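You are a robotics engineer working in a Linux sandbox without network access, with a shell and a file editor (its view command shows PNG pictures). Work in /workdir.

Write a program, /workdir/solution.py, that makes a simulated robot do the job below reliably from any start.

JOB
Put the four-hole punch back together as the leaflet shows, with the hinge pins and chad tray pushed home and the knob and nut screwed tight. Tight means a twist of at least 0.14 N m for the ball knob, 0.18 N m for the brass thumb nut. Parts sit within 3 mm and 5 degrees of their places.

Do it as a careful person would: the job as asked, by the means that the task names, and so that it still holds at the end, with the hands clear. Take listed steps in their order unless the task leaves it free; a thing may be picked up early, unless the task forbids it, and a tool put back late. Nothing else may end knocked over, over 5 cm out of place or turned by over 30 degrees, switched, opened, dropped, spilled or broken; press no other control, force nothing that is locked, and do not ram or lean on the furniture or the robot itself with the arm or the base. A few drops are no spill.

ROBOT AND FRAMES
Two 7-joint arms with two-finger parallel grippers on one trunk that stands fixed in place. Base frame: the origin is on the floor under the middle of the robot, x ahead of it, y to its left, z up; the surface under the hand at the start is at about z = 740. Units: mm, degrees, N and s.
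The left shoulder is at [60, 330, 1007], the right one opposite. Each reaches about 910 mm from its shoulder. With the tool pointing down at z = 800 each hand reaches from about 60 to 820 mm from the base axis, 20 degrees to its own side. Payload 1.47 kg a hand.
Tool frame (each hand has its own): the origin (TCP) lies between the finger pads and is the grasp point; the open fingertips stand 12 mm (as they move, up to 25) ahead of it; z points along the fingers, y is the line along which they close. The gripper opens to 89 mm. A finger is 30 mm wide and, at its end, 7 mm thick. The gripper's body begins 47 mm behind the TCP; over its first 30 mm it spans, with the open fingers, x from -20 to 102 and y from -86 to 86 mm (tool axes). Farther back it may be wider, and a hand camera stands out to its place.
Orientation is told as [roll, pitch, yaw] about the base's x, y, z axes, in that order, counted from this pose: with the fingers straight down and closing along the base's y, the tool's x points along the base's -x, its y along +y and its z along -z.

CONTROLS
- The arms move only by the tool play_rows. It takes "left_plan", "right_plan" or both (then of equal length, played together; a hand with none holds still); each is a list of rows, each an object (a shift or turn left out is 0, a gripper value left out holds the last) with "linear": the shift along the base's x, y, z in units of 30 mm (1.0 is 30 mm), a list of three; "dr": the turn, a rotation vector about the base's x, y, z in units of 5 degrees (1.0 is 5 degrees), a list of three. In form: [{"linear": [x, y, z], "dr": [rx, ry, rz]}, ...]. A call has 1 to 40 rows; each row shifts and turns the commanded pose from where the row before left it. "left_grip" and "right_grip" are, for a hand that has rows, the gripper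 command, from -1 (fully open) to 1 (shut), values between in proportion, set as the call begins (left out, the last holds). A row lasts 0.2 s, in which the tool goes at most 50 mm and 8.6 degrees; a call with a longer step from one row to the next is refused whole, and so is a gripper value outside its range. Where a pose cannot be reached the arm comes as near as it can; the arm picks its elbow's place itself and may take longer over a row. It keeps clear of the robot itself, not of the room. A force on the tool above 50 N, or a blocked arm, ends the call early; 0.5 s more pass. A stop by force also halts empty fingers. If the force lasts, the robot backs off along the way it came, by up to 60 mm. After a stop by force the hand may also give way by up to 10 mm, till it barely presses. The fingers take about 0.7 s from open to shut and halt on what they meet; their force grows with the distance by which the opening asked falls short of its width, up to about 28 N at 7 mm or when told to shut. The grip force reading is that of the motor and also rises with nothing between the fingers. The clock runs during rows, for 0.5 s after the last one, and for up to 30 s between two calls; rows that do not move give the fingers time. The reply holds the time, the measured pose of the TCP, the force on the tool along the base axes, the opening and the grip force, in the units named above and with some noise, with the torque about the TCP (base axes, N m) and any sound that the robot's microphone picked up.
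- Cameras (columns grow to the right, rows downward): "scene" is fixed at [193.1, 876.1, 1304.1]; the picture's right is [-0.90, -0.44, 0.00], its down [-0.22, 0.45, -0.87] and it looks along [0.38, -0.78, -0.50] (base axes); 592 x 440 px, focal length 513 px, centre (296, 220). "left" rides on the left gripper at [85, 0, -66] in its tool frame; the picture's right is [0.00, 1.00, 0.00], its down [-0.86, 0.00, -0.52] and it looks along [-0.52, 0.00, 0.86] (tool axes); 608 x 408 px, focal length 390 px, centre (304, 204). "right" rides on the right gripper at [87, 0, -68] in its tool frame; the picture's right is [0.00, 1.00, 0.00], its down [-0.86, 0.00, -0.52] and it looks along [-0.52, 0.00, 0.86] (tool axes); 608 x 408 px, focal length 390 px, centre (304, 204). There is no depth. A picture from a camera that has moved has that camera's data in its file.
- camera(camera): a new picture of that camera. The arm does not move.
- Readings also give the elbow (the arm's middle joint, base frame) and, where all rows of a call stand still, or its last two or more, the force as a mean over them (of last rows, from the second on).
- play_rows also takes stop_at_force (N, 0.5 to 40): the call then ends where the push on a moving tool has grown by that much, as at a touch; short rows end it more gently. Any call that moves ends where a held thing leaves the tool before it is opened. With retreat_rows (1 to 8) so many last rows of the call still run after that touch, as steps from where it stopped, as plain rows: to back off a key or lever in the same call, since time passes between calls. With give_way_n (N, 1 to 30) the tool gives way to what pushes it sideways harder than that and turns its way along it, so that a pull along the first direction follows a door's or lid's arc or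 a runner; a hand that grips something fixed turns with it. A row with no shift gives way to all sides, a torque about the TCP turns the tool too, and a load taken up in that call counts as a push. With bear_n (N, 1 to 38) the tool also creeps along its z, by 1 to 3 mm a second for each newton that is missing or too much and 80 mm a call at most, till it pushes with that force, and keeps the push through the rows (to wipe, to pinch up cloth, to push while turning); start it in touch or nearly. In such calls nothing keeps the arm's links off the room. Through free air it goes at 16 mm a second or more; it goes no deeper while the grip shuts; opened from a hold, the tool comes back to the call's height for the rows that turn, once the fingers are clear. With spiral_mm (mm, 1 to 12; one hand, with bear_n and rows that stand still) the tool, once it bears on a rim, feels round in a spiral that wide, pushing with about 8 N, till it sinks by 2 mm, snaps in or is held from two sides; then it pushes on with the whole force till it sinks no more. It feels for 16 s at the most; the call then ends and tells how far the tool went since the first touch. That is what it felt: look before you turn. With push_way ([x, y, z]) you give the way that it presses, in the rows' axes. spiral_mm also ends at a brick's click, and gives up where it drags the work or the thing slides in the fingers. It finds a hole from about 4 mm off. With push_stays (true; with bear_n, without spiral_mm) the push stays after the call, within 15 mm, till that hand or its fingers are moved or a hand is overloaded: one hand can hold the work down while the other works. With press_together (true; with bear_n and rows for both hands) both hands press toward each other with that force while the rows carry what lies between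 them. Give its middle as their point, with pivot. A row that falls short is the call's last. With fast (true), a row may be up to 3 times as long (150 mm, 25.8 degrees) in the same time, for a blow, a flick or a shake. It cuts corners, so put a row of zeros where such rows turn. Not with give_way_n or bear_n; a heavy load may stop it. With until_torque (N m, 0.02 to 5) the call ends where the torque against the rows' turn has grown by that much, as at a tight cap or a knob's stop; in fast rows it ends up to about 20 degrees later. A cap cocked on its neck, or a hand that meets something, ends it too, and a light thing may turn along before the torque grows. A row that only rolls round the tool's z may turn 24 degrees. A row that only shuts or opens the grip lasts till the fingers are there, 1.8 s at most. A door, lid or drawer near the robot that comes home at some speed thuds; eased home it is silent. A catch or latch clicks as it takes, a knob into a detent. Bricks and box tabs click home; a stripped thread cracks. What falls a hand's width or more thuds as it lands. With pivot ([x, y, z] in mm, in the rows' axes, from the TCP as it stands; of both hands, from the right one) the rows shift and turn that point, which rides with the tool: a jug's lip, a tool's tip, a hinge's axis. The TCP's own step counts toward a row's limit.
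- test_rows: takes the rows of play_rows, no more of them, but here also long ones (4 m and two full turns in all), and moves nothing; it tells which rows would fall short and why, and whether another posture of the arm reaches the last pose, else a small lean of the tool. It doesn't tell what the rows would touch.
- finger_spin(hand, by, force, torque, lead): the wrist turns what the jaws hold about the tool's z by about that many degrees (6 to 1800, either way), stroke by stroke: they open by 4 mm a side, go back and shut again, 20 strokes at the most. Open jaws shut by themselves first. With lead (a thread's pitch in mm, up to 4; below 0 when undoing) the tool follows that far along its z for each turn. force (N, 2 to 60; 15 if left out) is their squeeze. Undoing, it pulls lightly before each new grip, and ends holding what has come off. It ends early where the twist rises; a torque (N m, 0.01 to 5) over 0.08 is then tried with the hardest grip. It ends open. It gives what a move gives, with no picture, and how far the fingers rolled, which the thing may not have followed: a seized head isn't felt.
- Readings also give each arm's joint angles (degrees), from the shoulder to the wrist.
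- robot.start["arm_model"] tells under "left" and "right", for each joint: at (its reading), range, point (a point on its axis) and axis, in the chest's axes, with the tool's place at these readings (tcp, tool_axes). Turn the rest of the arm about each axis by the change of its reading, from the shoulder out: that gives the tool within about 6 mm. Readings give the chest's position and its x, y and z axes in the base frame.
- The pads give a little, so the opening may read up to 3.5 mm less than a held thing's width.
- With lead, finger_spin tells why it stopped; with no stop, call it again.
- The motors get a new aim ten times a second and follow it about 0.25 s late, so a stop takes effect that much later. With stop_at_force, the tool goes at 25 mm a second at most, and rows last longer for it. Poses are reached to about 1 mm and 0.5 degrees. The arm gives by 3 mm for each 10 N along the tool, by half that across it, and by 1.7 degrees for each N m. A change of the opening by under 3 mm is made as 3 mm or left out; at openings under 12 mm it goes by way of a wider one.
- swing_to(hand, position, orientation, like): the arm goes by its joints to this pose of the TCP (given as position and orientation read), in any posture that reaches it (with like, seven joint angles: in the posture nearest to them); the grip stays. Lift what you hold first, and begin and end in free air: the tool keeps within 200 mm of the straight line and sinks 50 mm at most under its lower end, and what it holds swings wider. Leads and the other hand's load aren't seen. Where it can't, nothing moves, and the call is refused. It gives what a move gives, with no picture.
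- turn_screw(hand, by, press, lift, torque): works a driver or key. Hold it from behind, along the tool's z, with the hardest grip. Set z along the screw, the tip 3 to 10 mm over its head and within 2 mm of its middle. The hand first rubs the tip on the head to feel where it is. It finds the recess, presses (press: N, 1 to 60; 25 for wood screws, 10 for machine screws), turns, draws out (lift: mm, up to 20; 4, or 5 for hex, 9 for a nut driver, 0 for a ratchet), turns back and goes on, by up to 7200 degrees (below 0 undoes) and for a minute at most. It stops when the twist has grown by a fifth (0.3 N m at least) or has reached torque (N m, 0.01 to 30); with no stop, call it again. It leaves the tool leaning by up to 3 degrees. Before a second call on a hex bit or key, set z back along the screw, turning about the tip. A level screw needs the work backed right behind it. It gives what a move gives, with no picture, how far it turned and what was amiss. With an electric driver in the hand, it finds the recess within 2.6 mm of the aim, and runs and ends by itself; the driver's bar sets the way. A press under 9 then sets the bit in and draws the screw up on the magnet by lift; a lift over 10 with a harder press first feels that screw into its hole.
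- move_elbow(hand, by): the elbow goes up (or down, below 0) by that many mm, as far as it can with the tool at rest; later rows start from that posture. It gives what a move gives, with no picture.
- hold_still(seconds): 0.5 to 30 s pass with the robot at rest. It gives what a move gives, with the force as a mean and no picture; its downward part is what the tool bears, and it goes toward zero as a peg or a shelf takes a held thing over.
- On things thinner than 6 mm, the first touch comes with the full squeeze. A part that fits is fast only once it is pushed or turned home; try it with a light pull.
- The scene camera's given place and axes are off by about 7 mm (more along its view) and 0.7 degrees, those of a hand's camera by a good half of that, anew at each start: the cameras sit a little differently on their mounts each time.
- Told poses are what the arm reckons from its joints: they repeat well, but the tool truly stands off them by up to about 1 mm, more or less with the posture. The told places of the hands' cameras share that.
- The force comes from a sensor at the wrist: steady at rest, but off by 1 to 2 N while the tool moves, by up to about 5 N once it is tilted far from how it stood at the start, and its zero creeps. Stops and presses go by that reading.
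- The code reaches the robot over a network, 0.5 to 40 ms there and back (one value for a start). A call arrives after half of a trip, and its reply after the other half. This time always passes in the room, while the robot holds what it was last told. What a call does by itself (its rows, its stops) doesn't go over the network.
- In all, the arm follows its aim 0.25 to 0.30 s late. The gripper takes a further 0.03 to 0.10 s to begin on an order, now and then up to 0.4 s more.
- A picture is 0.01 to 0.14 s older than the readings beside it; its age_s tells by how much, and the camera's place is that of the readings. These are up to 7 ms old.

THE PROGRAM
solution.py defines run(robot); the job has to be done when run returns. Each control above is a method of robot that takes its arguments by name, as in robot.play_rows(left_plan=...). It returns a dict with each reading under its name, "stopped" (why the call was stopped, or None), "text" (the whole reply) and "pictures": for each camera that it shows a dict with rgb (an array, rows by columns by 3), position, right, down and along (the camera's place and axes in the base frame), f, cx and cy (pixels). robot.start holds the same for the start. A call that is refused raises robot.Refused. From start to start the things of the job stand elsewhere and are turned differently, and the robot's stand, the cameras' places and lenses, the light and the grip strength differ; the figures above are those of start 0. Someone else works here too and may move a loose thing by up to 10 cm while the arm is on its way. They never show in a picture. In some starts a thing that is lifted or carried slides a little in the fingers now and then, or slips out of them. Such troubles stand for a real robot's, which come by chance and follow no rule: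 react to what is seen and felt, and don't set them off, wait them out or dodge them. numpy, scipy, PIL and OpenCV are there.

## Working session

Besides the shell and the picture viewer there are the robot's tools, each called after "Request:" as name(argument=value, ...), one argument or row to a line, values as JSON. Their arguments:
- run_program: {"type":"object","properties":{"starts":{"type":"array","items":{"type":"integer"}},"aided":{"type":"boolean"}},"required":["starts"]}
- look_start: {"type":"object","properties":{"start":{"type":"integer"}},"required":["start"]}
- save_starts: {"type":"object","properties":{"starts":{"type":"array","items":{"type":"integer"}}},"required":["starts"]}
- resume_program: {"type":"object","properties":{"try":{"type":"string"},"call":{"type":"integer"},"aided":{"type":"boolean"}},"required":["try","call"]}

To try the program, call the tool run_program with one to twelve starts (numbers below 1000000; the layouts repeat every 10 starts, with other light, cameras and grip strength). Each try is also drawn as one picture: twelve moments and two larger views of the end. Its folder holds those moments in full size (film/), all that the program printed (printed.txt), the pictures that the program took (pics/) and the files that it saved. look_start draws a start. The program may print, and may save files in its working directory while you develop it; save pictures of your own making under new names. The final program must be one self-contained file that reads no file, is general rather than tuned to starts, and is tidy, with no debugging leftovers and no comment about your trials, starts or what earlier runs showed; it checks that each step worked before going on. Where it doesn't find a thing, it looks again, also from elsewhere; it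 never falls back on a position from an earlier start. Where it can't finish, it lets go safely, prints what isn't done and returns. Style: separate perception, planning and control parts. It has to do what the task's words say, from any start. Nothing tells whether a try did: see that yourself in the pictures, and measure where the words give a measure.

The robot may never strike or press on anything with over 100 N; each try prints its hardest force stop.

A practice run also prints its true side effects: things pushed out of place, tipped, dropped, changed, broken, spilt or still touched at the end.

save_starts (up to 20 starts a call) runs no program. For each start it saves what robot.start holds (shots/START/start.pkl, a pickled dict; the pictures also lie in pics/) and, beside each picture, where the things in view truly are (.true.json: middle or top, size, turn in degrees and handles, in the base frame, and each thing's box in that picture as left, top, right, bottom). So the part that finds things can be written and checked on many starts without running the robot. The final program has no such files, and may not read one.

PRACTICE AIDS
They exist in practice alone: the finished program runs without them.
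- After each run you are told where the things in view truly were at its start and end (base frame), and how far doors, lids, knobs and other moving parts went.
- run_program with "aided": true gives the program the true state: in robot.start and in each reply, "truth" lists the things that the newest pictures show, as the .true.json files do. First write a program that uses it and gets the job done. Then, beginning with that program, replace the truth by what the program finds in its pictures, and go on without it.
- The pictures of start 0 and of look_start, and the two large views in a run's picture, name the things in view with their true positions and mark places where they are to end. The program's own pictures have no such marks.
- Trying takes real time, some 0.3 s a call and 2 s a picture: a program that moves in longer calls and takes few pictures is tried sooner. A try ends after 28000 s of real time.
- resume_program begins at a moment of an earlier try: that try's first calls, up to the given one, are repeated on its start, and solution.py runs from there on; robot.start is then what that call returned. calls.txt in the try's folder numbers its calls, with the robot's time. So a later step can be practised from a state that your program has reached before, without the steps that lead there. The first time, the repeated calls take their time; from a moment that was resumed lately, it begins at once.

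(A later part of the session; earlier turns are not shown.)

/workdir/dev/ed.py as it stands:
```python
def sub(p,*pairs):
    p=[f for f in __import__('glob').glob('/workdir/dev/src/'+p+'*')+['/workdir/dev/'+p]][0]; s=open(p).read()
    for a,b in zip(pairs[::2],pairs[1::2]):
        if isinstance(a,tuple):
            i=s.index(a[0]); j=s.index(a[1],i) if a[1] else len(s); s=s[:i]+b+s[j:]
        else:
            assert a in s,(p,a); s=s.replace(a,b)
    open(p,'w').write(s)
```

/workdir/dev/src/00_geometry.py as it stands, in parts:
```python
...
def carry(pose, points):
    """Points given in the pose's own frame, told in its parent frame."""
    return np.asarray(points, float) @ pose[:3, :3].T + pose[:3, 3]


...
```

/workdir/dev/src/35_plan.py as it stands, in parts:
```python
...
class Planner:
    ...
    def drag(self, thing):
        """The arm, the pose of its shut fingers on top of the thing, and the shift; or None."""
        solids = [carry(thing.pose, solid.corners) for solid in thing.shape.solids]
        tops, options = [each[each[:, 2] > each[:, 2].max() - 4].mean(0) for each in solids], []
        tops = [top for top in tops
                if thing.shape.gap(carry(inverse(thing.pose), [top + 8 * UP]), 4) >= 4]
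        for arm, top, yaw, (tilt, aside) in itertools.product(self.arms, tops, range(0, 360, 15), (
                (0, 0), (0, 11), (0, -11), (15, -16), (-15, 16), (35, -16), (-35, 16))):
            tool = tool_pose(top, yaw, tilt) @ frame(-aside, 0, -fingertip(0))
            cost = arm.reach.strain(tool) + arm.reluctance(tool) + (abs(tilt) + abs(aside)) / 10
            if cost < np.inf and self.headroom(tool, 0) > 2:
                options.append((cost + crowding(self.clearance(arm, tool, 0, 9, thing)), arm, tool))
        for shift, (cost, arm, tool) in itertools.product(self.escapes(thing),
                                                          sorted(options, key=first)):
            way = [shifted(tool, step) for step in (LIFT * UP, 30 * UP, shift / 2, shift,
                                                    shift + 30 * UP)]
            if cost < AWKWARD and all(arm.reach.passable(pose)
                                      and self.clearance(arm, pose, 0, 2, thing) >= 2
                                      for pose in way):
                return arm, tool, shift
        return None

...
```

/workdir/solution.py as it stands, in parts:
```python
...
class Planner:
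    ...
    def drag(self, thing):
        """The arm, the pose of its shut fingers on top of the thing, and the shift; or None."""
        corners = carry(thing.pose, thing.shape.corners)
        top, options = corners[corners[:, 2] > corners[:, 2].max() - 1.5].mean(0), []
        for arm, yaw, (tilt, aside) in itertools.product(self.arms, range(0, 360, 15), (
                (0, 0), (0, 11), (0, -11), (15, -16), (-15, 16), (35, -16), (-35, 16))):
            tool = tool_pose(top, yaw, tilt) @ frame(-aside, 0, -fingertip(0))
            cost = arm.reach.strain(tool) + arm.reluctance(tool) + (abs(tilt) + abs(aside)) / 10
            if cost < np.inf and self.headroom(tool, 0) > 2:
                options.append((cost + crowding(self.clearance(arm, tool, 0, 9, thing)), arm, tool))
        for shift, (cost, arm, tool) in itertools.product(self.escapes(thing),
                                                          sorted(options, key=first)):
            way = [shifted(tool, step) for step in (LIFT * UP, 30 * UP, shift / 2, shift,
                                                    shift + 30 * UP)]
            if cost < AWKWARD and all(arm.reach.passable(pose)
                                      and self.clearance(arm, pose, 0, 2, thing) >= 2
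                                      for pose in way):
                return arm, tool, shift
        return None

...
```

```bash
cd /workdir/dev; cat > /tmp/e.py <<'E'
from ed import sub
sub('35', ("        solids = [carry(thing.pose, solid.corners) for solid in thing.shape.solids]\n", "range(0, 360, 15), (\n"),
"""        corners = carry(thing.pose, thing.shape.corners)
        top, options = corners[corners[:, 2] > corners[:, 2].max() - 1.5].mean(0), []
        for arm, yaw, (tilt, aside) in itertools.product(self.arms, """)
E
PYTHONPATH=. python /tmp/e.py; diff /tmp/src_bak10/35_plan.py src/35_plan.py; cat src/00_geometry.py src/10_models.py
```

```text
24c24
< LANE = -110.0  # the line in front of the bed along which parts are carried
---
> LANE = (-170, -330), (-110, 330)  # the strip in front of the bed along which parts are carried
330a331,341
>     def eviction(self, thing):
>         """A small loose part close by the thing, and its transfer to a free spot; or None."""
>         for other in sorted(self.scene.near(thing), key=lambda other: thing.gap_to(other, 20)):
>             if other.rest and other.kind in SMALL_KINDS and thing.gap_to(other, 20) < 20:
>                 take = self.site_of(other)
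>                 for pose, rest in self.halts(other):
>                     leg = take.leg_to(Site(self, other, Goal(pose, LIFT * UP), rest))
>                     if leg:
>                         return other, leg
>         return None
> 
368,369c379,380
<             detours.insert(0, (-150, [-beyond((inverse(bed) @ end)[0, 3], LANE) * bed[:3, 0]
<                                       for end in ends]))
---
>             places = carry(inverse(bed), [end[:3, 3] for end in ends])[:, :2]
>             detours.insert(0, (-150, (np.clip(places, *LANE) - places) @ bed[:3, :2].T))
"""Reassembles the four-hole punch with two arms and their hand cameras.

The file has five parts:
  geometry    poses and convex solids
  models      the shapes of the parts, of the things around them and of the gripper
  perception  fits those shapes to the edges and colours in the pictures
  planning    chooses hands, grasps and viewpoints that are in reach and clear
  control     moves the arms, and carries out and checks the steps of the leaflet

Lengths are in mm and angles in degrees. A pose is a 4 x 4 matrix.
"""
import contextlib
import itertools
from collections import namedtuple
from functools import cached_property, lru_cache, partial

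import cv2
import numpy as np
from scipy.sparse.csgraph import dijkstra
from scipy.spatial import ConvexHull
from scipy.spatial.transform import Rotation

# ======================================================================================
# Geometry
# ======================================================================================

UP = np.array([0.0, 0.0, 1.0])


def frame(x=0.0, y=0.0, z=0.0, roll=0.0, pitch=0.0, yaw=0.0):
    """The pose with this origin, turned about the fixed x, y and z axes in that order."""
    angles = np.radians([roll, pitch, yaw])
    (ca, cb, cc), (sa, sb, sc) = np.cos(angles), np.sin(angles)
    return np.array([[cc * cb, cc * sb * sa - sc * ca, cc * sb * ca + sc * sa, x],
                     [sc * cb, sc * sb * sa + cc * ca, sc * sb * ca - cc * sa, y],
                     [-sb, cb * sa, cb * ca, z],
                     [0.0, 0.0, 0.0, 1.0]])


def inverse(pose):
    result = np.eye(4)
    result[:3, :3] = pose[:3, :3].T
    result[:3, 3] = -pose[:3, :3].T @ pose[:3, 3]
    return result


def carry(pose, points):
    """Points given in the pose's own frame, told in its parent frame."""
    return np.asarray(points, float) @ pose[:3, :3].T + pose[:3, 3]


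def shifted(pose, shift):
    result = pose.copy()
    result[..., :3, 3] += shift
    return result


def unit(vectors):
    return vectors / (np.linalg.norm(vectors, axis=-1, keepdims=True) + 1e-12)


def first(entry):
    return entry[0]


def wrap(angle):
    return (angle + 180.0) % 360.0 - 180.0


def dot(a, b):
    return (a * b).sum(-1)


def bearing(vectors):
    return np.degrees(np.arctan2(vectors[..., 1], vectors[..., 0]))


def angle_between(a, b):
    return np.degrees(np.arccos(np.clip(dot(unit(a), unit(b)), -1, 1)))


def turn_between(start, end):
    """The rotation vector, in the parent frame, that turns one pose into the other."""
    return Rotation.from_matrix(end[:3, :3] @ start[:3, :3].T).as_rotvec(degrees=True)


def distance(a, b):
    return float(np.linalg.norm(a[:3, 3] - b[:3, 3]))


class Solid:
    """A convex body: its corners, its face planes and the edges between them."""

    def __init__(self, corners, colour=None):
        self.corners = np.asarray(corners, float)
        self.colour = colour
        hull = ConvexHull(self.corners)
        self.planes = np.unique(hull.equations.round(5), axis=0)
        self.centre = (self.corners.min(0) + self.corners.max(0)) / 2
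        self.radius = np.linalg.norm(self.corners - self.centre, axis=1).max()
        self.edges = []
        for i, neighbours in enumerate(hull.neighbors):
            for k, j in enumerate(neighbours):
                one, other = hull.equations[i, :3], hull.equations[j, :3]
                if j > i and one @ other < 0.9999:
                    a, b = self.corners[np.delete(hull.simplices[i], k)]
                    self.edges.append((a, b, one, other))

    def gap(self, points):
        """How far each point lies outside, at least; below zero for points inside."""
        return (points @ self.planes[:, :3].T + self.planes[:, 3]).max(axis=1)

    def hides(self, points, eye, grow):
        """Which of the points the body, grown by so much, hides from the eye."""
        at_point = points @ self.planes[:, :3].T + self.planes[:, 3] - grow
        slope = self.planes[:, :3] @ eye + self.planes[:, 3] - grow - at_point
        crossing = -at_point / np.where(np.abs(slope) < 1e-9, 1e-9, slope)
        enter = np.where(slope < 0, crossing, 0.0).max(axis=1)
        leave = np.where(slope < 0, 1.0, crossing).min(axis=1)
        return np.maximum(enter, 0.0) < np.minimum(leave, 1.0)


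def box(xs, ys, zs, colour=None):
    return Solid(list(itertools.product(xs, ys, zs)), colour)


def circle(radius, z=0.0, sides=24):
    angles = (np.arange(sides) + 0.5) * 2 * np.pi / sides
    return np.stack([radius * np.cos(angles), radius * np.sin(angles), np.full(sides, z)], 1)


def lathe(profile, colour=None, at=np.eye(4), sides=24):
    """A convex body of revolution about the z axis of `at`, from (radius, height) pairs."""
    return Solid(carry(at, np.vstack([circle(r, z, sides) for r, z in profile])), colour)


def outline(corners, normal):
    """The edges of a closed figure drawn on a face."""
    corners, normal = np.asarray(corners, float), np.asarray(normal, float)
    return [(a, b, normal, normal) for a, b in zip(corners, np.roll(corners, 1, axis=0))]


def rim(radius, at):
    """The edges of a hole's rim in a face whose normal is the z axis of `at`."""
    return outline(carry(at, circle(radius * 1.02, sides=16)), at[:3, 2])


class Shape:
    """Convex solids and face markings, with sample points along all their edges."""

    def __init__(self, solids, marks=(), step=2.0):
        self.solids = solids
        self.coloured = [solid for solid in solids if solid.colour]
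        self.colour = self.coloured[0].colour if self.coloured else None
        self.corners = np.vstack([solid.corners for solid in solids])
        self.centre = (self.corners.min(0) + self.corners.max(0)) / 2
        self.radius = np.linalg.norm(self.corners - self.centre, axis=1).max()
        rows = []
        for a, b, one, other in [e for solid in solids for e in solid.edges] + list(marks):
            length = np.linalg.norm(b - a)
            count = max(1, int(length / step + 0.37))
            for share in (np.arange(count) + 0.5) / count:
                rows.append(np.r_[a + share * (b - a), (b - a) / length, one, other])
        self.points, self.tangents, self.first, self.second = np.split(np.array(rows), 4, 1)
        one, other, both = (self.contains(self.points + 0.1 * (a * self.first + b * self.second))
                            for a, b in ((1, -1), (-1, 1), (1, 1)))
        self.seams = (one ^ other) & ~both
        bend = (self.first * self.second).sum(1)
        self.rounded = (bend > 0.8) & (bend < 0.9999)

    def contains(self, points):
        return np.any([solid.gap(points) < -0.01 for solid in self.solids], axis=0)

    def facing(self, eye):
        """Which edge points face the eye. Seams between flush solids don't show."""
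        sight = eye - self.points
        one, other = (sight * self.first).sum(1) > 0, (sight * self.second).sum(1) > 0
        return np.where(self.rounded, one ^ other, one | other) & ~self.seams

    def hides(self, points, eye, grow):
        hidden = np.zeros(len(points), bool)
        for solid in self.solids:
            hidden |= solid.hides(points, eye, grow)
        return hidden

    def gap(self, points, limit):
        """The least distance of the points from the shape, or the limit if that is less."""
        for solid in self.solids:
            near = np.abs(points - solid.centre).max(axis=1) < solid.radius + limit
            if near.any():
                limit = min(limit, solid.gap(points[near]).min())
        return limit


def gap_between(shape, pose, other_shape, other_pose, limit):
    """The distance between two shapes, or the limit if that is less."""
    relative = inverse(other_pose) @ pose
    apart = np.linalg.norm(carry(relative, shape.centre) - other_shape.centre)
    if apart < shape.radius + other_shape.radius + limit:
        limit = other_shape.gap(carry(relative, shape.points), limit)
        limit = shape.gap(carry(inverse(relative), other_shape.points), limit)
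    return limit


# ======================================================================================
# Models
# ======================================================================================
# Each part's frame is upright when the part is in place, with x toward the back of the
# bed. The bed's frame lies on the table, under the middle of the row of dies.

BED_TOP = 26.0
DIES = (-120.0, -40.0, 40.0, 120.0)
DOWEL_X, COUNTERBORE = 28.0, 5.0
HEAD_HEIGHT, SPRING_LENGTH, PIN_SHANK = 26.0, 22.0, 38.3
HINGE_X, HINGE_Z = 42.0, 93.9
POST_INSIDE, POST_OUTSIDE = 140.6, 150.8
LEDGE_TOP = 79.3
STUD_X, STUD_Y, STUD_TOP = -25.0, 160.5, 54.0
BED_FRONT, SLOT_FLOOR = -50.0, 6.0
RULER = box((-50, -37), (-156, 156), (BED_TOP - 0.1, BED_TOP))
RACK_HOLES, RACK_TOP = (-66.1, -22.0, 22.0, 66.1), 25.0
STAND_DEPTH, FENCE_HEIGHT = 202.0, 180.0
BOARD = Shape([Solid(carry(frame(4.5, 0, 85.3, pitch=29.5),
                           box((0, 5), (-210, 210), (0, 300)).corners))], step=6)
TAB_END = -23.3
THREAD = 6.4  # the knob and the nut slide down their studs to this far from home
KNOB_X, LEVER_THICK, LEVER_BORE = -108.0, 5.0, 14.0


def bed_shape():
    solids = [box((BED_FRONT, 61), (-177.1, 177.1), (3.7, BED_TOP), "purple"),
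              box((42.5, 47.6), (-133.2, 133.2), (BED_TOP, 33.5), "purple"),
              box((-43.8, -6.2), (173.3, 177.1), (BED_TOP, 30.3), "purple"),
              lathe([(3, BED_TOP), (3, STUD_TOP - 1), (2, STUD_TOP)],
                    at=frame(STUD_X, STUD_Y), sides=12)]
    marks = outline([(BED_FRONT, -135, 3.7), (BED_FRONT, 135, 3.7),
                     (BED_FRONT, 135, 19.8), (BED_FRONT, -135, 19.8)], (-1, 0, 0))
    for side in (1, -1):
        inside, outside = side * POST_INSIDE, side * POST_OUTSIDE
        solids += [box((26.3, 59.4), (inside, outside), (BED_TOP, 104.5), "purple"),
                   box((44, 59.8), (side * 133.2, inside), (BED_TOP, LEDGE_TOP), "purple"),
                   box((52.4, 59.8), (side * 133.2, inside), (LEDGE_TOP, 87.3), "purple")]
        marks += rim(3.1, frame(HINGE_X, inside, HINGE_Z, roll=90 * side))
        marks += rim(3.1, frame(HINGE_X, outside, HINGE_Z, roll=-90 * side))
    for y in DIES:
        solids.append(lathe([(3.9, BED_TOP), (3.9, 41.5), (2.4, 43)],
                            at=frame(DOWEL_X, y), sides=12))
        marks += rim(6, frame(0, y, BED_TOP)) + rim(2.9, frame(0, y, BED_TOP))
    return Shape(solids, marks, step=4)


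def head_shape():
    return Shape([box((-8.8, 41.7), (-11.8, 11.8), (3, HEAD_HEIGHT), "grey"),
                  box((12.1, 41.7), (-11.8, 11.8), (0, 3))],
                 rim(6.25, frame(z=HEAD_HEIGHT)) + rim(4.1, frame(DOWEL_X, 0, HEAD_HEIGHT))
                 + rim(3.3, frame(z=3, roll=180)) + rim(4.1, frame(DOWEL_X, roll=180)))


def spring_shape():
    return Shape([lathe([(5.6, 0), (5.6, SPRING_LENGTH)], "yellow")], step=1.2)


def pin_shape():
    return Shape([lathe([(2.2, 0), (2.8, 1.2), (2.8, PIN_SHANK)], "steel", sides=16),
                  lathe([(6.9, PIN_SHANK), (6.9, 47), (6, 47.9)], "steel")], step=1.5)


def lever_shape():
    solids = [box((-49.8, 9.5), (-139.6, 139.6), (0, 4.4), "grey"),
              box((-125.1, -49.8), (-24.2, 24.2), (0, 4.4), "grey"),
              box((-37.4, -26.8), (-100, 100), (4.4, 19.6), "grey"),
              lathe([(2.8, 4.4), (2.8, 21)], at=frame(KNOB_X), sides=12)]
    marks = []
    for side in (1, -1):
        solids.append(box((-9.4, 9.4), (side * 126.7, side * 139.6), (4.4, 22.6), "grey"))
        marks += rim(3, frame(0, side * 126.7, LEVER_BORE, roll=90 * side))
        marks += rim(3, frame(0, side * 139.6, LEVER_BORE, roll=-90 * side))
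    return Shape(solids, marks, step=4)


def hinge_pin_shape():
    axis = frame(pitch=90)
    return Shape([lathe([(8.55, -20), (8.55, 0)], "red", axis, sides=8),
                  lathe([(2.9, 0), (2.9, 22), (1.6, 24)], None, axis, sides=12)], step=1.5)


def knob_shape():
    angles = np.radians(np.arange(-80, 81, 16))
    ball = zip(18.2 * np.cos(angles), 26.3 + 14.5 * np.sin(angles))
    return Shape([lathe(ball, "dark"), lathe([(9.7, 0), (9.7, 16)], "dark")])


def stop_shape():
    return Shape([box((-17.8, 17.8), (-11.8, 11.8), (0, 13.8), "yellow")],
                 rim(3.1, frame(z=13.8)) + rim(3.1, frame(roll=180)))


def nut_shape():
    return Shape([lathe([(12.3, 3), (12.3, 14.9)], "yellow"), lathe([(7, 0), (7, 3)], "yellow")],
                 rim(3.15, frame(z=14.9)) + rim(3.15, frame(roll=180)))


def tray_shape():
    return Shape([box((0, 63), (-133.7, 133.7), (0, 13.2), "dark"),
                  box((-2.5, 0), (-139.5, 139.5), (0, 17.2), "dark"),
                  box((TAB_END, -2.5), (-5.8, 5.8), (1, 21), "dark")], step=4)


def rack_shape():
    marks = [edge for y in RACK_HOLES for edge in rim(3.2, frame(0, y, RACK_TOP))]
    return Shape([box((-19.9, 19.9), (-87.7, 87.7), (0, RACK_TOP), "yellow")], marks, step=4)


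def stand_shape(slip=np.eye(4)):
    """The stand, with the leaflet's board so far off its middle."""
    return Shape([box((0, STAND_DEPTH), (-225, 225), (65, 79.5), "any"),
                  Solid(carry(slip, BOARD.corners), "any")]
                 + [box((0, STAND_DEPTH), (side * 205, side * 225), (0, 65), "any")
                    for side in (1, -1)], step=6)


class Rest:
    """A way for a shape to rest on the table, and the height at which its colour shows."""

    def __init__(self, shape, level, roll=0.0, pitch=0.0):
        turned = frame(roll=roll, pitch=pitch)
        patches = [carry(turned, solid.corners) for solid in shape.solids if solid.colour]
        middle = (np.vstack(patches).min(0) + np.vstack(patches).max(0))[:2] / 2
        self.pose = shifted(turned, [*-middle, -carry(turned, shape.corners)[:, 2].min()])
        self.patches = [Solid((patch - [*middle, 0]) * [1, 1, 0.001]) for patch in patches]
        self.level = level
        extents = [np.ptp(np.vstack(patches) @ way) for way in circle(1)]
        self.round, self.size = np.ptp(extents) < 0.5, max(extents)

    def yaws(self, step):
        return np.arange(0, 1 if self.round else 180 if len(self.patches) == 1 else 360, step)


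class Kind:
    """A sort of thing.

    rests   each as (level, roll, pitch); the usual one comes first
    grips   each as (a frame whose y is the closing line, width, depth between the pads)
    twins   the moves that leave it the same
    """

    def __init__(self, name, shape, rests, grips=(), twins=(np.eye(4),)):
        self.name, self.shape, self.grips = name, shape, grips
        self.rests = [Rest(shape, *rest) for rest in rests]
        self.twins = np.array(twins)
        self.round = len(twins) >= len(ROUND)
        self.large = bool(shape.radius > 60)


ROUND = [frame(yaw=yaw) for yaw in range(0, 360, 15)]
BED = Kind("bed", bed_shape(), [(22,)])
STAND = Kind("leaflet stand", stand_shape(), [(70,)])
RACK = Kind("rack", rack_shape(), [(18,)])
TRAY = Kind("chad tray", tray_shape(), [(9,)],
            [(frame(-16, 0, 13), 11.6, 7), (frame(30.2, 0, 8, yaw=90), 65.5, 5)])
LEVER = Kind("lever plate", lever_shape(), [(3,)], [(frame(-32.1, 0, 14, yaw=90), 12, 7)])
HEAD = Kind("punch head", head_shape(),
            [(26,), (26, 180), (23.6, 90), (23.6, -90), (50.5, 0, 90), (50.5, 0, -90)],
            [(frame(10, 0, 16), 23.6, 9), (frame(16.4, 0, 13, yaw=90), 50.5, 8),
             (frame(16.4, 0, 13, roll=90), 25.9, 8)])
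SPRING = Kind("return spring", spring_shape(), [(11,), (5.6, 0, 90)],
              [(frame(z=18), 11.4, 7), (frame(z=11, roll=90), SPRING_LENGTH, 4)],
              ROUND + [frame(z=SPRING_LENGTH, pitch=180) @ twin for twin in ROUND])
PIN = Kind("punch pin", pin_shape(), [(47.5,), (8, 0, 83.7)],
           [(frame(z=43), 13.8, 7), (frame(z=22), 5.6, 3), (frame(z=24, roll=90), 47.9, 3)], ROUND)
HINGE_PIN = Kind("hinge pin", hinge_pin_shape(), [(8,), (14, 0, -90)],
                 [(frame(-13), 15.8, 5.5), (frame(2, yaw=90), 44, 4)],
                 [frame(roll=roll) for roll in range(0, 360, 45)])
KNOB = Kind("ball knob", knob_shape(), [(26,), (14.5, 180), (18, 0, 75)],
            [(frame(z=26.3), 36.3, 10)], ROUND)
STOP = Kind("paper stop", stop_shape(), [(8,), (13, 90), (19, 0, 90)],
            [(frame(z=9, yaw=90), 35.6, 5), (frame(z=10), 23.6, 5)], ROUND[::12])
NUT = Kind("thumb nut", nut_shape(), [(10,), (7, 180), (14, 0, 90)],
           [(frame(z=9.5), 24.6, 6), (frame(z=6.5), 24.6, 6)], ROUND)
LARGE_KINDS = (BED, STAND, TRAY, LEVER, RACK)
SMALL_KINDS = (KNOB, HEAD, STOP, NUT, HINGE_PIN, SPRING, PIN)


class Seat:
    """A part's place, on the bed or on the part in another seat, and how deep it goes in."""

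    def __init__(self, name, kind, place, depth, way=(0, 0, -1), base=None):
        self.name, self.kind, self.place, self.depth = name, kind, place, depth
        self.way, self.base = np.array(way, float), base
        self.thread = THREAD if kind in (KNOB, NUT) else 0.0


def leaflet():
    """The seats, in the order in which the leaflet fills them."""
    spring_foot = HEAD_HEIGHT - COUNTERBORE
    heads = [Seat(f"{HEAD.name} {number}", HEAD, frame(0, y, BED_TOP), 17)
             for number, y in enumerate(DIES, 1)]
    seats = heads + [Seat(f"{kind.name} {number}", kind, frame(z=z), depth, base=head.name)
                     for kind, z, depth in (
                         (SPRING, spring_foot, COUNTERBORE),
                         (PIN, spring_foot + SPRING_LENGTH - PIN_SHANK, PIN_SHANK))
                     for number, head in enumerate(heads, 1)]
    seats.append(Seat(LEVER.name, LEVER, frame(HINGE_X, 0, HINGE_Z - LEVER_BORE), 25))
    seats += [Seat(f"{name} hinge pin", HINGE_PIN,
                   frame(HINGE_X, side * POST_OUTSIDE, HINGE_Z + 0.5, yaw=-90 * side), 24,
                   (0, -side, 0))
              for name, side in (("right", -1), ("left", 1))]
    return seats + [Seat(KNOB.name, KNOB, frame(KNOB_X, 0, LEVER_THICK), 17, base=LEVER.name),
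                    Seat(STOP.name, STOP, frame(STUD_X, STUD_Y, BED_TOP), STUD_TOP - BED_TOP),
                    Seat(NUT.name, NUT, frame(STUD_X, STUD_Y, BED_TOP + 14), 14),
                    Seat(TRAY.name, TRAY, frame(BED_FRONT, 0, SLOT_FLOOR), 63, (1, 0, 0))]


# The things on which a dropped part may come to lie, and how high.
DECKS = {BED: BED_TOP, LEVER: 4.4, TRAY: 2.0, RACK: RACK_TOP}

# For parts that are pushed home: the point to push at, and how far the hand may lean there.
BUTTS = {TRAY: ((TAB_END, 0, 14), (30, 34, 38)), HINGE_PIN: ((-20, 0, -1), (10, 20, 30))}

# For parts that carry others: the pivot about which they have play, and how much they have.
PLAY = {HEAD: (frame(DOWEL_X), (0.2, 0.2, 0.05, 0, 0, 3)),
        LEVER: (frame(z=LEVER_BORE), (0.4, 1, 0.2, 0, 2, 0.1))}


def fingertip(opening):
    """How far the fingertips stand ahead of the TCP; they swing on 55 mm links."""
    return np.sqrt(55.0 ** 2 - (opening / 2 - 8.9) ** 2) - 30.04


@lru_cache(maxsize=None)
def jaws(opening):
    """The solids of both fingers and their links, in the tool's frame."""
    tip, solids = fingertip(opening), []
    swing = np.arcsin((opening / 2 - 8.9) / 55) + np.radians(20.3)
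    knee_y, knee_z = 35 + 59 * np.sin(swing), 59 * np.cos(swing) - 90.7
    for side in (1, -1):
        def slab(half_width, corners):
            return Solid([(x, side * (opening / 2 + y), tip + z)
                          for x in (-half_width, half_width) for y, z in corners])
        knee = (knee_y - opening / 2, knee_z - tip)
        solids += [slab(16, [(0, 0), (6.5, 0), (6.5, -40), (0, -40)]),
                   slab(9, [(6, -6), (11, -6), (13, -10), (13, -40), (6, -40)]),
                   slab(15, [(0, -40), (14, -40), (17, -46), (12, -60), (0, -60)]),
                   slab(10, [(14, -40), (31, -57), knee, (10, -75)])]
    return solids


def fingertips_shape(opening):
    """The plates, pads and ribs of both fingers, as the hand's camera sees them."""
    tip, solids = np.sqrt(57.7 ** 2 - (opening / 2 - 8.3) ** 2) - 34.3, []
    for side in (1, -1):
        for half_width, ys, short in ((15.6, (0, 2), 0), (15.7, (2, 7), 0.9), (7.6, (7, 14), 9.8)):
            solids.append(box((-half_width, half_width), side * (opening / 2 + np.array(ys)),
                              (tip - 37.7, tip - short), "dark"))
    return Shape(solids)


HAND = Shape([Solid([(x * w, y * d, z) for w, d, z in ((26, 53, -44), (37, 55, -150))
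                     for x in (-1, 1) for y in (-1, 1)]),
              Solid([(x, y, z) for x, z in ((77, -77), (101, -63), (114, -85), (37, -128))
                     for y in (-23, 23)]),
              box((-57, -28), (-20, 20), (-118, -81)),
              lathe([(45, -150), (50, -300)], sides=8)], step=8)


@lru_cache(maxsize=None)
def fingers(opening):
    return Shape(jaws(opening), step=4)
```

```bash
cd /workdir/dev; cat src/20_vision.py
```

```text
# ======================================================================================
# Perception: pictures and the fitting of shapes
# ======================================================================================

USUAL_TABLE = 740.0
DRAB = {"grey", "steel", "dark"}  # colours that are easily taken for one another
COARSE_TO_FINE = (16, 10, 6, 4, 3, 2)  # how far to look for edges, in pixels


class Camera:
    """A hand camera: where it is told to sit on the tool, and the correction to that."""

    def __init__(self, picture, tool):
        self.mount = inverse(tool) @ self.told_pose(picture)
        self.correction = np.eye(4)
        self.table_tones = None

    @staticmethod
    def told_pose(picture):
        pose = frame(*picture["position"])
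        axes = np.array([picture["right"], picture["down"], picture["along"]], float).T
        pose[:3, :3] = Rotation.from_matrix(axes).as_matrix()
        return pose


def sample(image, pixels):
    """The image's values at pixel positions (an array of two or three dimensions)."""
    grid = np.ascontiguousarray(pixels, np.float32).reshape(len(pixels), -1, 2)
    values = cv2.remap(image, grid, None, cv2.INTER_LINEAR, borderMode=cv2.BORDER_REPLICATE)
    return values.reshape(pixels.shape[:-1] + image.shape[2:])


def disc(radius):
    size = 2 * int(round(radius)) + 1
    return cv2.getStructuringElement(cv2.MORPH_ELLIPSE, (size, size))


class View:
    """One picture of a hand camera."""

    def __init__(self, picture, camera, opening):
        self.rgb = np.asarray(picture["rgb"])
        self.camera, self.opening = camera, opening
        self.told = camera.told_pose(picture)
        self.tool = self.told @ inverse(camera.mount)
        self.focal = picture["f"]
        self.middle = np.array([picture["cx"], picture["cy"]]) - 0.5
        self.edge_maps, self.wiped = {}, np.zeros(self.rgb.shape[:2], np.uint8)

    @property
    def pose(self):
        return self.told @ self.camera.correction

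    @property
    def eye(self):
        return self.pose[:3, 3]

    def project(self, points):
        local = carry(inverse(self.pose), points)
        return local[..., :2] / np.maximum(local[..., 2:], 5.0) * self.focal + self.middle

    def on_level(self, pixels, z):
        """Where the rays through the pixels meet the level z."""
        flat = (np.asarray(pixels, float) - self.middle) / self.focal
        rays = np.concatenate([flat, np.ones_like(flat[..., :1])], -1) @ self.pose[:3, :3].T
        return self.eye + rays * (z - self.eye[2]) / np.minimum(rays[..., 2:], -1e-3)

    def scale(self, point):
        """Pixels per mm at that point."""
        return self.focal / max(carry(inverse(self.pose), point)[2], 30.0)

    def cover(self, solids, pose):
        """A mask of the pixels that the solids cover."""
        mask = np.zeros(self.rgb.shape[:2], np.uint8)
        for solid in solids:
            corners = carry(pose, solid.corners)
            if ((corners - self.eye) @ self.pose[:3, 2]).max() > 5:
                pixels = np.round(self.project(corners) * 8).astype(np.int32)
                cv2.fillConvexPoly(mask, cv2.convexHull(pixels), 1, shift=3)
        return mask

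    def shows(self, pixels):
        """Which pixel positions lie in the picture and not on the fingers."""
        return sample(self.clear, pixels) > 0 if len(pixels) else np.zeros(0, bool)

    def learn_table(self):
        """Takes the table's colour, for this camera, from the strip in front of the robot."""
        pixels = self.project(grid(400, 8) * [0.25, 1, 0] + [400, 0, USUAL_TABLE])
        self.camera.table_tones = np.median(sample(self.tones, pixels[self.shows(pixels)]), 0)

    @cached_property
    def clear(self):
        mask = 1 - cv2.dilate(self.cover(jaws(round(self.opening)), self.tool), disc(3))
        mask[:3], mask[-3:], mask[:, :3], mask[:, -3:] = 0, 0, 0, 0
        return mask

    @cached_property
    def channels(self):
        """Brightness and two colour differences, scaled to a common exposure."""
        rgb = self.rgb.astype(np.float32)
        r, g, b = cv2.split(rgb * np.float32(130 / max(np.percentile(rgb[::4, ::4], 75), 50)))
        return cv2.merge([(r + g + b) / 3, 0.7 * (r - b), 0.9 * (g - (r + b) / 2)])

    @cached_property
    def tones(self):
        """Lightness, warmth and magenta cast, as logarithms."""
        r, g, b = cv2.split(np.log(cv2.GaussianBlur(self.rgb.astype(np.float32), (0, 0), 1) + 6))
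        return cv2.merge([(r + g + b) / 3, r - b, (r + b) / 2 - g])

    @cached_property
    def colours(self):
        """For each colour, a mask from 0 to 1. Colours are judged against the table's."""
        light, warm, magenta = cv2.split(self.tones - self.camera.table_tones)
        purple = (magenta > 0.2) & (warm < 0.15)
        red = (warm > 0.45) & (magenta > 0.12)
        yellow = (warm > 0.45) & ~red
        plain = ~(purple | red | yellow)
        dark = plain & ((light < -1.2) | (light < -0.55) & (warm > 0.05))
        grey = np.maximum(plain * np.clip((warm - 0.08) / 0.08, 0, 1), dark)
        glare = (self.rgb[..., :2].min(2) > 0.93 * self.rgb.max()) & (light > 0.3)
        busy = np.uint8(cv2.morphologyEx(light, cv2.MORPH_GRADIENT, disc(1)) > 0.12)
        steel = np.maximum(grey, plain * cv2.morphologyEx(busy, cv2.MORPH_CLOSE, disc(2)))
        masks = {"purple": purple, "red": red, "yellow": np.maximum(yellow, 0.5 * glare),
                 "dark": dark, "grey": grey, "steel": steel, "any": np.maximum(grey, ~plain)}
        return {name: mask.astype(np.float32) for name, mask in masks.items()}

    @cached_property
    def coils(self):
        """Yellowness, other than that of wood, with the gaps between a spring's coils closed."""
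        r, g, b = cv2.split(cv2.GaussianBlur(self.rgb.astype(np.float32), (0, 0), 0.7))
        yellow = np.clip(((r + g) / 2 - b) / (r + g + b + 30) * 300, 0, 25) * 3
        green = np.clip((self.camera.table_tones[2] - self.tones[..., 2] - 0.09) / 0.08, 0, 1)
        wood = cv2.erode(np.uint8(self.colours["yellow"] - green > 0.9), disc(10)) > 0
        patches = cv2.connectedComponents(cv2.dilate(np.uint8(self.colours["yellow"]), disc(2)))[1]
        yellow *= np.where(np.isin(patches, np.unique(patches[wood])), green, 1)
        return cv2.morphologyEx(yellow, cv2.MORPH_CLOSE, disc(7))[..., None]

    @cached_property
    def blurred_coils(self):
        return cv2.GaussianBlur(self.coils, (0, 0), 2)

    @cached_property
    def matte(self):
        """The channels without the narrow streaks of glare that lie on polished steel."""
        light, warm, green = cv2.split(self.channels)
        return cv2.merge([cv2.morphologyEx(light, cv2.MORPH_OPEN, disc(3)), 2 * warm, green])

    def directions(self, image):
        """The edge directions in the image of that name, less the edges that were wiped."""
        if image not in self.edge_maps:
            found = edge_directions(getattr(self, image))
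            self.edge_maps[image] = found * (1 - self.wiped[..., None])
        return self.edge_maps[image]


def edge_directions(image):
    """Edge directions as doubled-angle vectors, near unit length on any clear edge."""
    smooth = cv2.GaussianBlur(image, (0, 0), 0.8)
    gx = np.atleast_3d(cv2.Sobel(smooth, cv2.CV_32F, 1, 0, scale=1 / 8))
    gy = np.atleast_3d(cv2.Sobel(smooth, cv2.CV_32F, 0, 1, scale=1 / 8))
    xx, yy, xy = (cv2.GaussianBlur((a * b).sum(2), (0, 0), 0.7)
                  for a, b in ((gx, gx), (gy, gy), (gx, gy)))
    energy = xx + yy
    norm = 0.5 * energy + 0.5 * cv2.dilate(energy, disc(2)) + 3 * np.median(energy) + 3
    return cv2.merge([(xx - yy) / norm, 2 * xy / norm])


def visible_edges(shape, pose, view, others=(), masked=True):
    """The shape's edge points that the view shows, their pixels and their pixel normals."""
    eye = carry(inverse(pose), view.eye)
    chosen = np.flatnonzero(shape.facing(eye))
    points = carry(pose, shape.points[chosen])
    pixels = view.project(points)
    inside = ((pixels > 3) & (pixels < np.array(view.rgb.shape[1::-1]) - 4)).all(1)
    keep = inside & view.shows(pixels) if masked else inside
    chosen, points, pixels = chosen[keep], points[keep], pixels[keep]
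    keep = ~shape.hides(shape.points[chosen], eye, -0.15)
    for other in others:
        back = inverse(other.pose)
        keep[keep] = ~other.shape.hides(carry(back, points[keep]), carry(back, view.eye), -0.1)
    along = view.project(points + shape.tangents[chosen] @ pose[:3, :3].T * 0.1) - pixels
    normals = unit(along)[:, ::-1] * [1, -1]
    return shape.points[chosen[keep]], pixels[keep], normals[keep]


def doubled(normals):
    return np.stack([normals[:, 0] ** 2 - normals[:, 1] ** 2, 2 * normals.prod(1)], 1)


def nearest_edges(image, pixels, normals, reach):
    """Looks along each normal for an image edge; gives its offset and a weight for it."""
    offsets = np.arange(-reach - 1.5, reach + 1.51, 0.5)
    lines = pixels[:, None] + offsets[:, None] * normals[:, None]
    sideways = normals[:, None, ::-1] * [1, -1]
    profile = sum(sample(image, lines + k * sideways) for k in (-2, -1, 0, 1, 2)) / 5
    slope = np.linalg.norm(profile[:, 3:] - profile[:, :-3], axis=2) / 1.5
    before, here, after = slope[:, :-2], slope[:, 1:-1], slope[:, 2:]
    places = offsets[1:-4] + 0.75
    peaks = (here >= before) & (here > after)
    best = np.argmax(peaks * np.sqrt(here) * np.exp(-0.7 * (places / reach) ** 2), axis=1)
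    rows = np.arange(len(pixels))
    a, b, c = before[rows, best], here[rows, best], after[rows, best]
    fine = np.clip(0.25 * (c - a) / np.maximum(2 * b - a - c, 1e-6), -0.25, 0.25)
    return places[best] + fine, peaks[rows, best] * b ** 2 / (b ** 2 + 25)


class Matches:
    """Edge points of a shape, paired with the edges found next to them in one view.

    Over a long reach, and for a spring, only the outline of the shape's colour is used.
    """

    def __init__(self, shape, pose, view, reach, others=(), masked=True):
        points, pixels, normals = visible_edges(shape, pose, view, others, masked)
        image = view.matte if shape is PIN.shape else view.channels
        if len(pixels) and (reach > 5 or shape is SPRING.shape):
            cover = view.cover(shape.coloured, pose)
            outer = sample(cover, pixels + 2 * normals) != sample(cover, pixels - 2 * normals)
            points, pixels, normals = points[outer], pixels[outer], normals[outer]
            image = view.coils if reach <= 5 else 60 * view.colours[shape.colour][..., None]
        self.view, self.points, self.normals = view, points, normals
        self.targets, self.weights = pixels, np.zeros(0)
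        if len(pixels):
            offsets, self.weights = nearest_edges(image, pixels, normals, reach)
            self.targets = pixels + offsets[:, None] * normals

    def errors(self, pose):
        pixels = self.view.project(carry(pose, self.points))
        return ((pixels - self.targets) * self.normals).sum(1)


def solve(errors, weights, start, spread, tolerance):
    """Robust least squares over values that are expected within `spread` of zero."""
    values, spread = np.array(start, float), np.asarray(spread, float)
    free = np.flatnonzero(spread > 0)
    base = errors(values)
    nudges = np.eye(len(values))[free] * 1e-3
    slopes = np.stack([(errors(values + nudge) - base) / 1e-3 for nudge in nudges], 1)
    stiffness, step = 1 / spread[free] ** 2, np.zeros(len(free))
    for _ in range(6):
        trust = weights / (1 + ((base + slopes @ step) / tolerance) ** 2) ** 2
        step = -np.linalg.solve(slopes.T @ (slopes * trust[:, None]) + np.diag(stiffness),
                                slopes.T @ (trust * base) + stiffness * values[free])
    values[free] += step
    return values


def fit(shape, pose, views, spread, others=(), axes=None, reaches=(4, 3, 2, 1.5)):
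    """Moves the pose onto the edges in the views.

    `spread` tells how far it may be off in shift and turn, about `axes` (by default
    the base's axes, set in the shape's middle).
    """
    axes = frame(*carry(pose, shape.centre)) if axes is None else axes
    local, values = inverse(axes) @ pose, np.zeros(6)
    for reach in reaches:
        matches = [Matches(shape, pose, view, reach, others) for view in views]
        values = solve(
            lambda v: np.concatenate([m.errors(axes @ frame(*v) @ local) for m in matches]),
            np.concatenate([m.weights for m in matches]), values, spread, 0.7 * reach)
        pose = axes @ frame(*values) @ local
    return pose


def calibrate(views, shape, pose):
    """Corrects the cameras' mounts from views of one thing and of the fingers.

    Gives the thing's pose.
    """
    cameras = list({view.camera: None for view in views})
    tips = [fingertips_shape(view.opening) for view in views]
    spread = [10, 10, 10, 0, 0, 5] + [3, 3, 6, 0.5, 0.5, 0.5] * len(cameras)
    first_view = len(spread)
    spread += [0.25] * 3 * len(views)

    def poses(values):
        for camera, correction in zip(cameras, values[6:first_view].reshape(-1, 6)):
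            camera.correction = frame(*correction)
        thing = pose @ frame(*values[:6])
        return ([shifted(thing, play) for play in values[first_view:].reshape(-1, 3)]
                + [view.tool for view in views])

    values = np.zeros(len(spread))
    for reach in (40, 28, 18, 12, 8, 6, 4, 3, 2, 1.5):
        matches = [Matches(shape, at, view, reach) for view, at in zip(views, poses(values))]
        matches += [Matches(t, v.tool, v, reach + 1, masked=False) for t, v in zip(tips, views)]
        weights = [m.weights * (1 if i < len(views) else 0.1) for i, m in enumerate(matches)]
        values = solve(lambda v: np.concatenate([m.errors(at) for m, at in zip(matches, poses(v))]),
                       np.concatenate(weights), values, spread, 0.7 * reach)
    poses(values)
    return pose @ frame(*values[:6])


def edge_scores(shape, pose, views, shifts, others=(), masked=True, most=120):
    """For each shift of the pose, how well the shape's edges agree with the views, to 1."""
    total, count = np.zeros(len(shifts)), 0
    for view in views:
        points, _, normals = visible_edges(shape, pose, view, others, masked)
        if len(points):
            stride = 1 + len(points) // most
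            pixels = view.project(carry(pose, points[::stride]) + shifts[:, None])
            image = {SPRING.shape: "blurred_coils", PIN.shape: "matte"}.get(shape, "channels")
            agreement = sample(view.directions(image), pixels) * doubled(normals[::stride])
            total += agreement.sum(2).mean(1) * len(points)
            count += len(points)
    return total / (count + 8)


def edge_score(shape, pose, views, others=(), masked=True):
    return float(edge_scores(shape, pose, views, np.zeros((1, 3)), others, masked, 400)[0])


def support(shape, pose, view, others):
    """The length of the shape's edges that show in the view, less a part of those that don't.

    Edges that lie on one another in the picture count once.
    """
    _, pixels, normals = visible_edges(shape, pose, view, others)
    if not len(pixels):
        return 0.0
    image = view.directions("matte" if shape is PIN.shape else "channels")
    agreement = sample(image, pixels + np.arange(-2, 3)[:, None, None] * normals) * doubled(normals)
    apart = np.linalg.norm(pixels - pixels[:, None], axis=2) / view.scale(pose[:3, 3])
    return (agreement.sum(2).max(0) - 0.35) @ (3 / np.exp(-apart ** 2 / 2.9).sum(1))


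def search(shape, poses, views, shifts, others):
    """Tries each pose with each shift; gives the best score and its pose."""
    scores = np.array([edge_scores(shape, pose, views, shifts, others) for pose in poses])
    i, j = np.unravel_index(scores.argmax(), scores.shape)
    return scores[i, j], shifted(poses[i], shifts[j])


def grid(radius, step, axes=(0, 1)):
    """Shifts that fill a circle (or a ball) across the given axes."""
    line = np.arange(-int(radius / step), int(radius / step) + 1) * step
    shifts = np.zeros((len(line) ** len(axes), 3))
    shifts[:, axes] = np.stack(np.meshgrid(*[line] * len(axes)), -1).reshape(len(shifts), -1)
    return shifts[np.linalg.norm(shifts, axis=1) <= radius]
```

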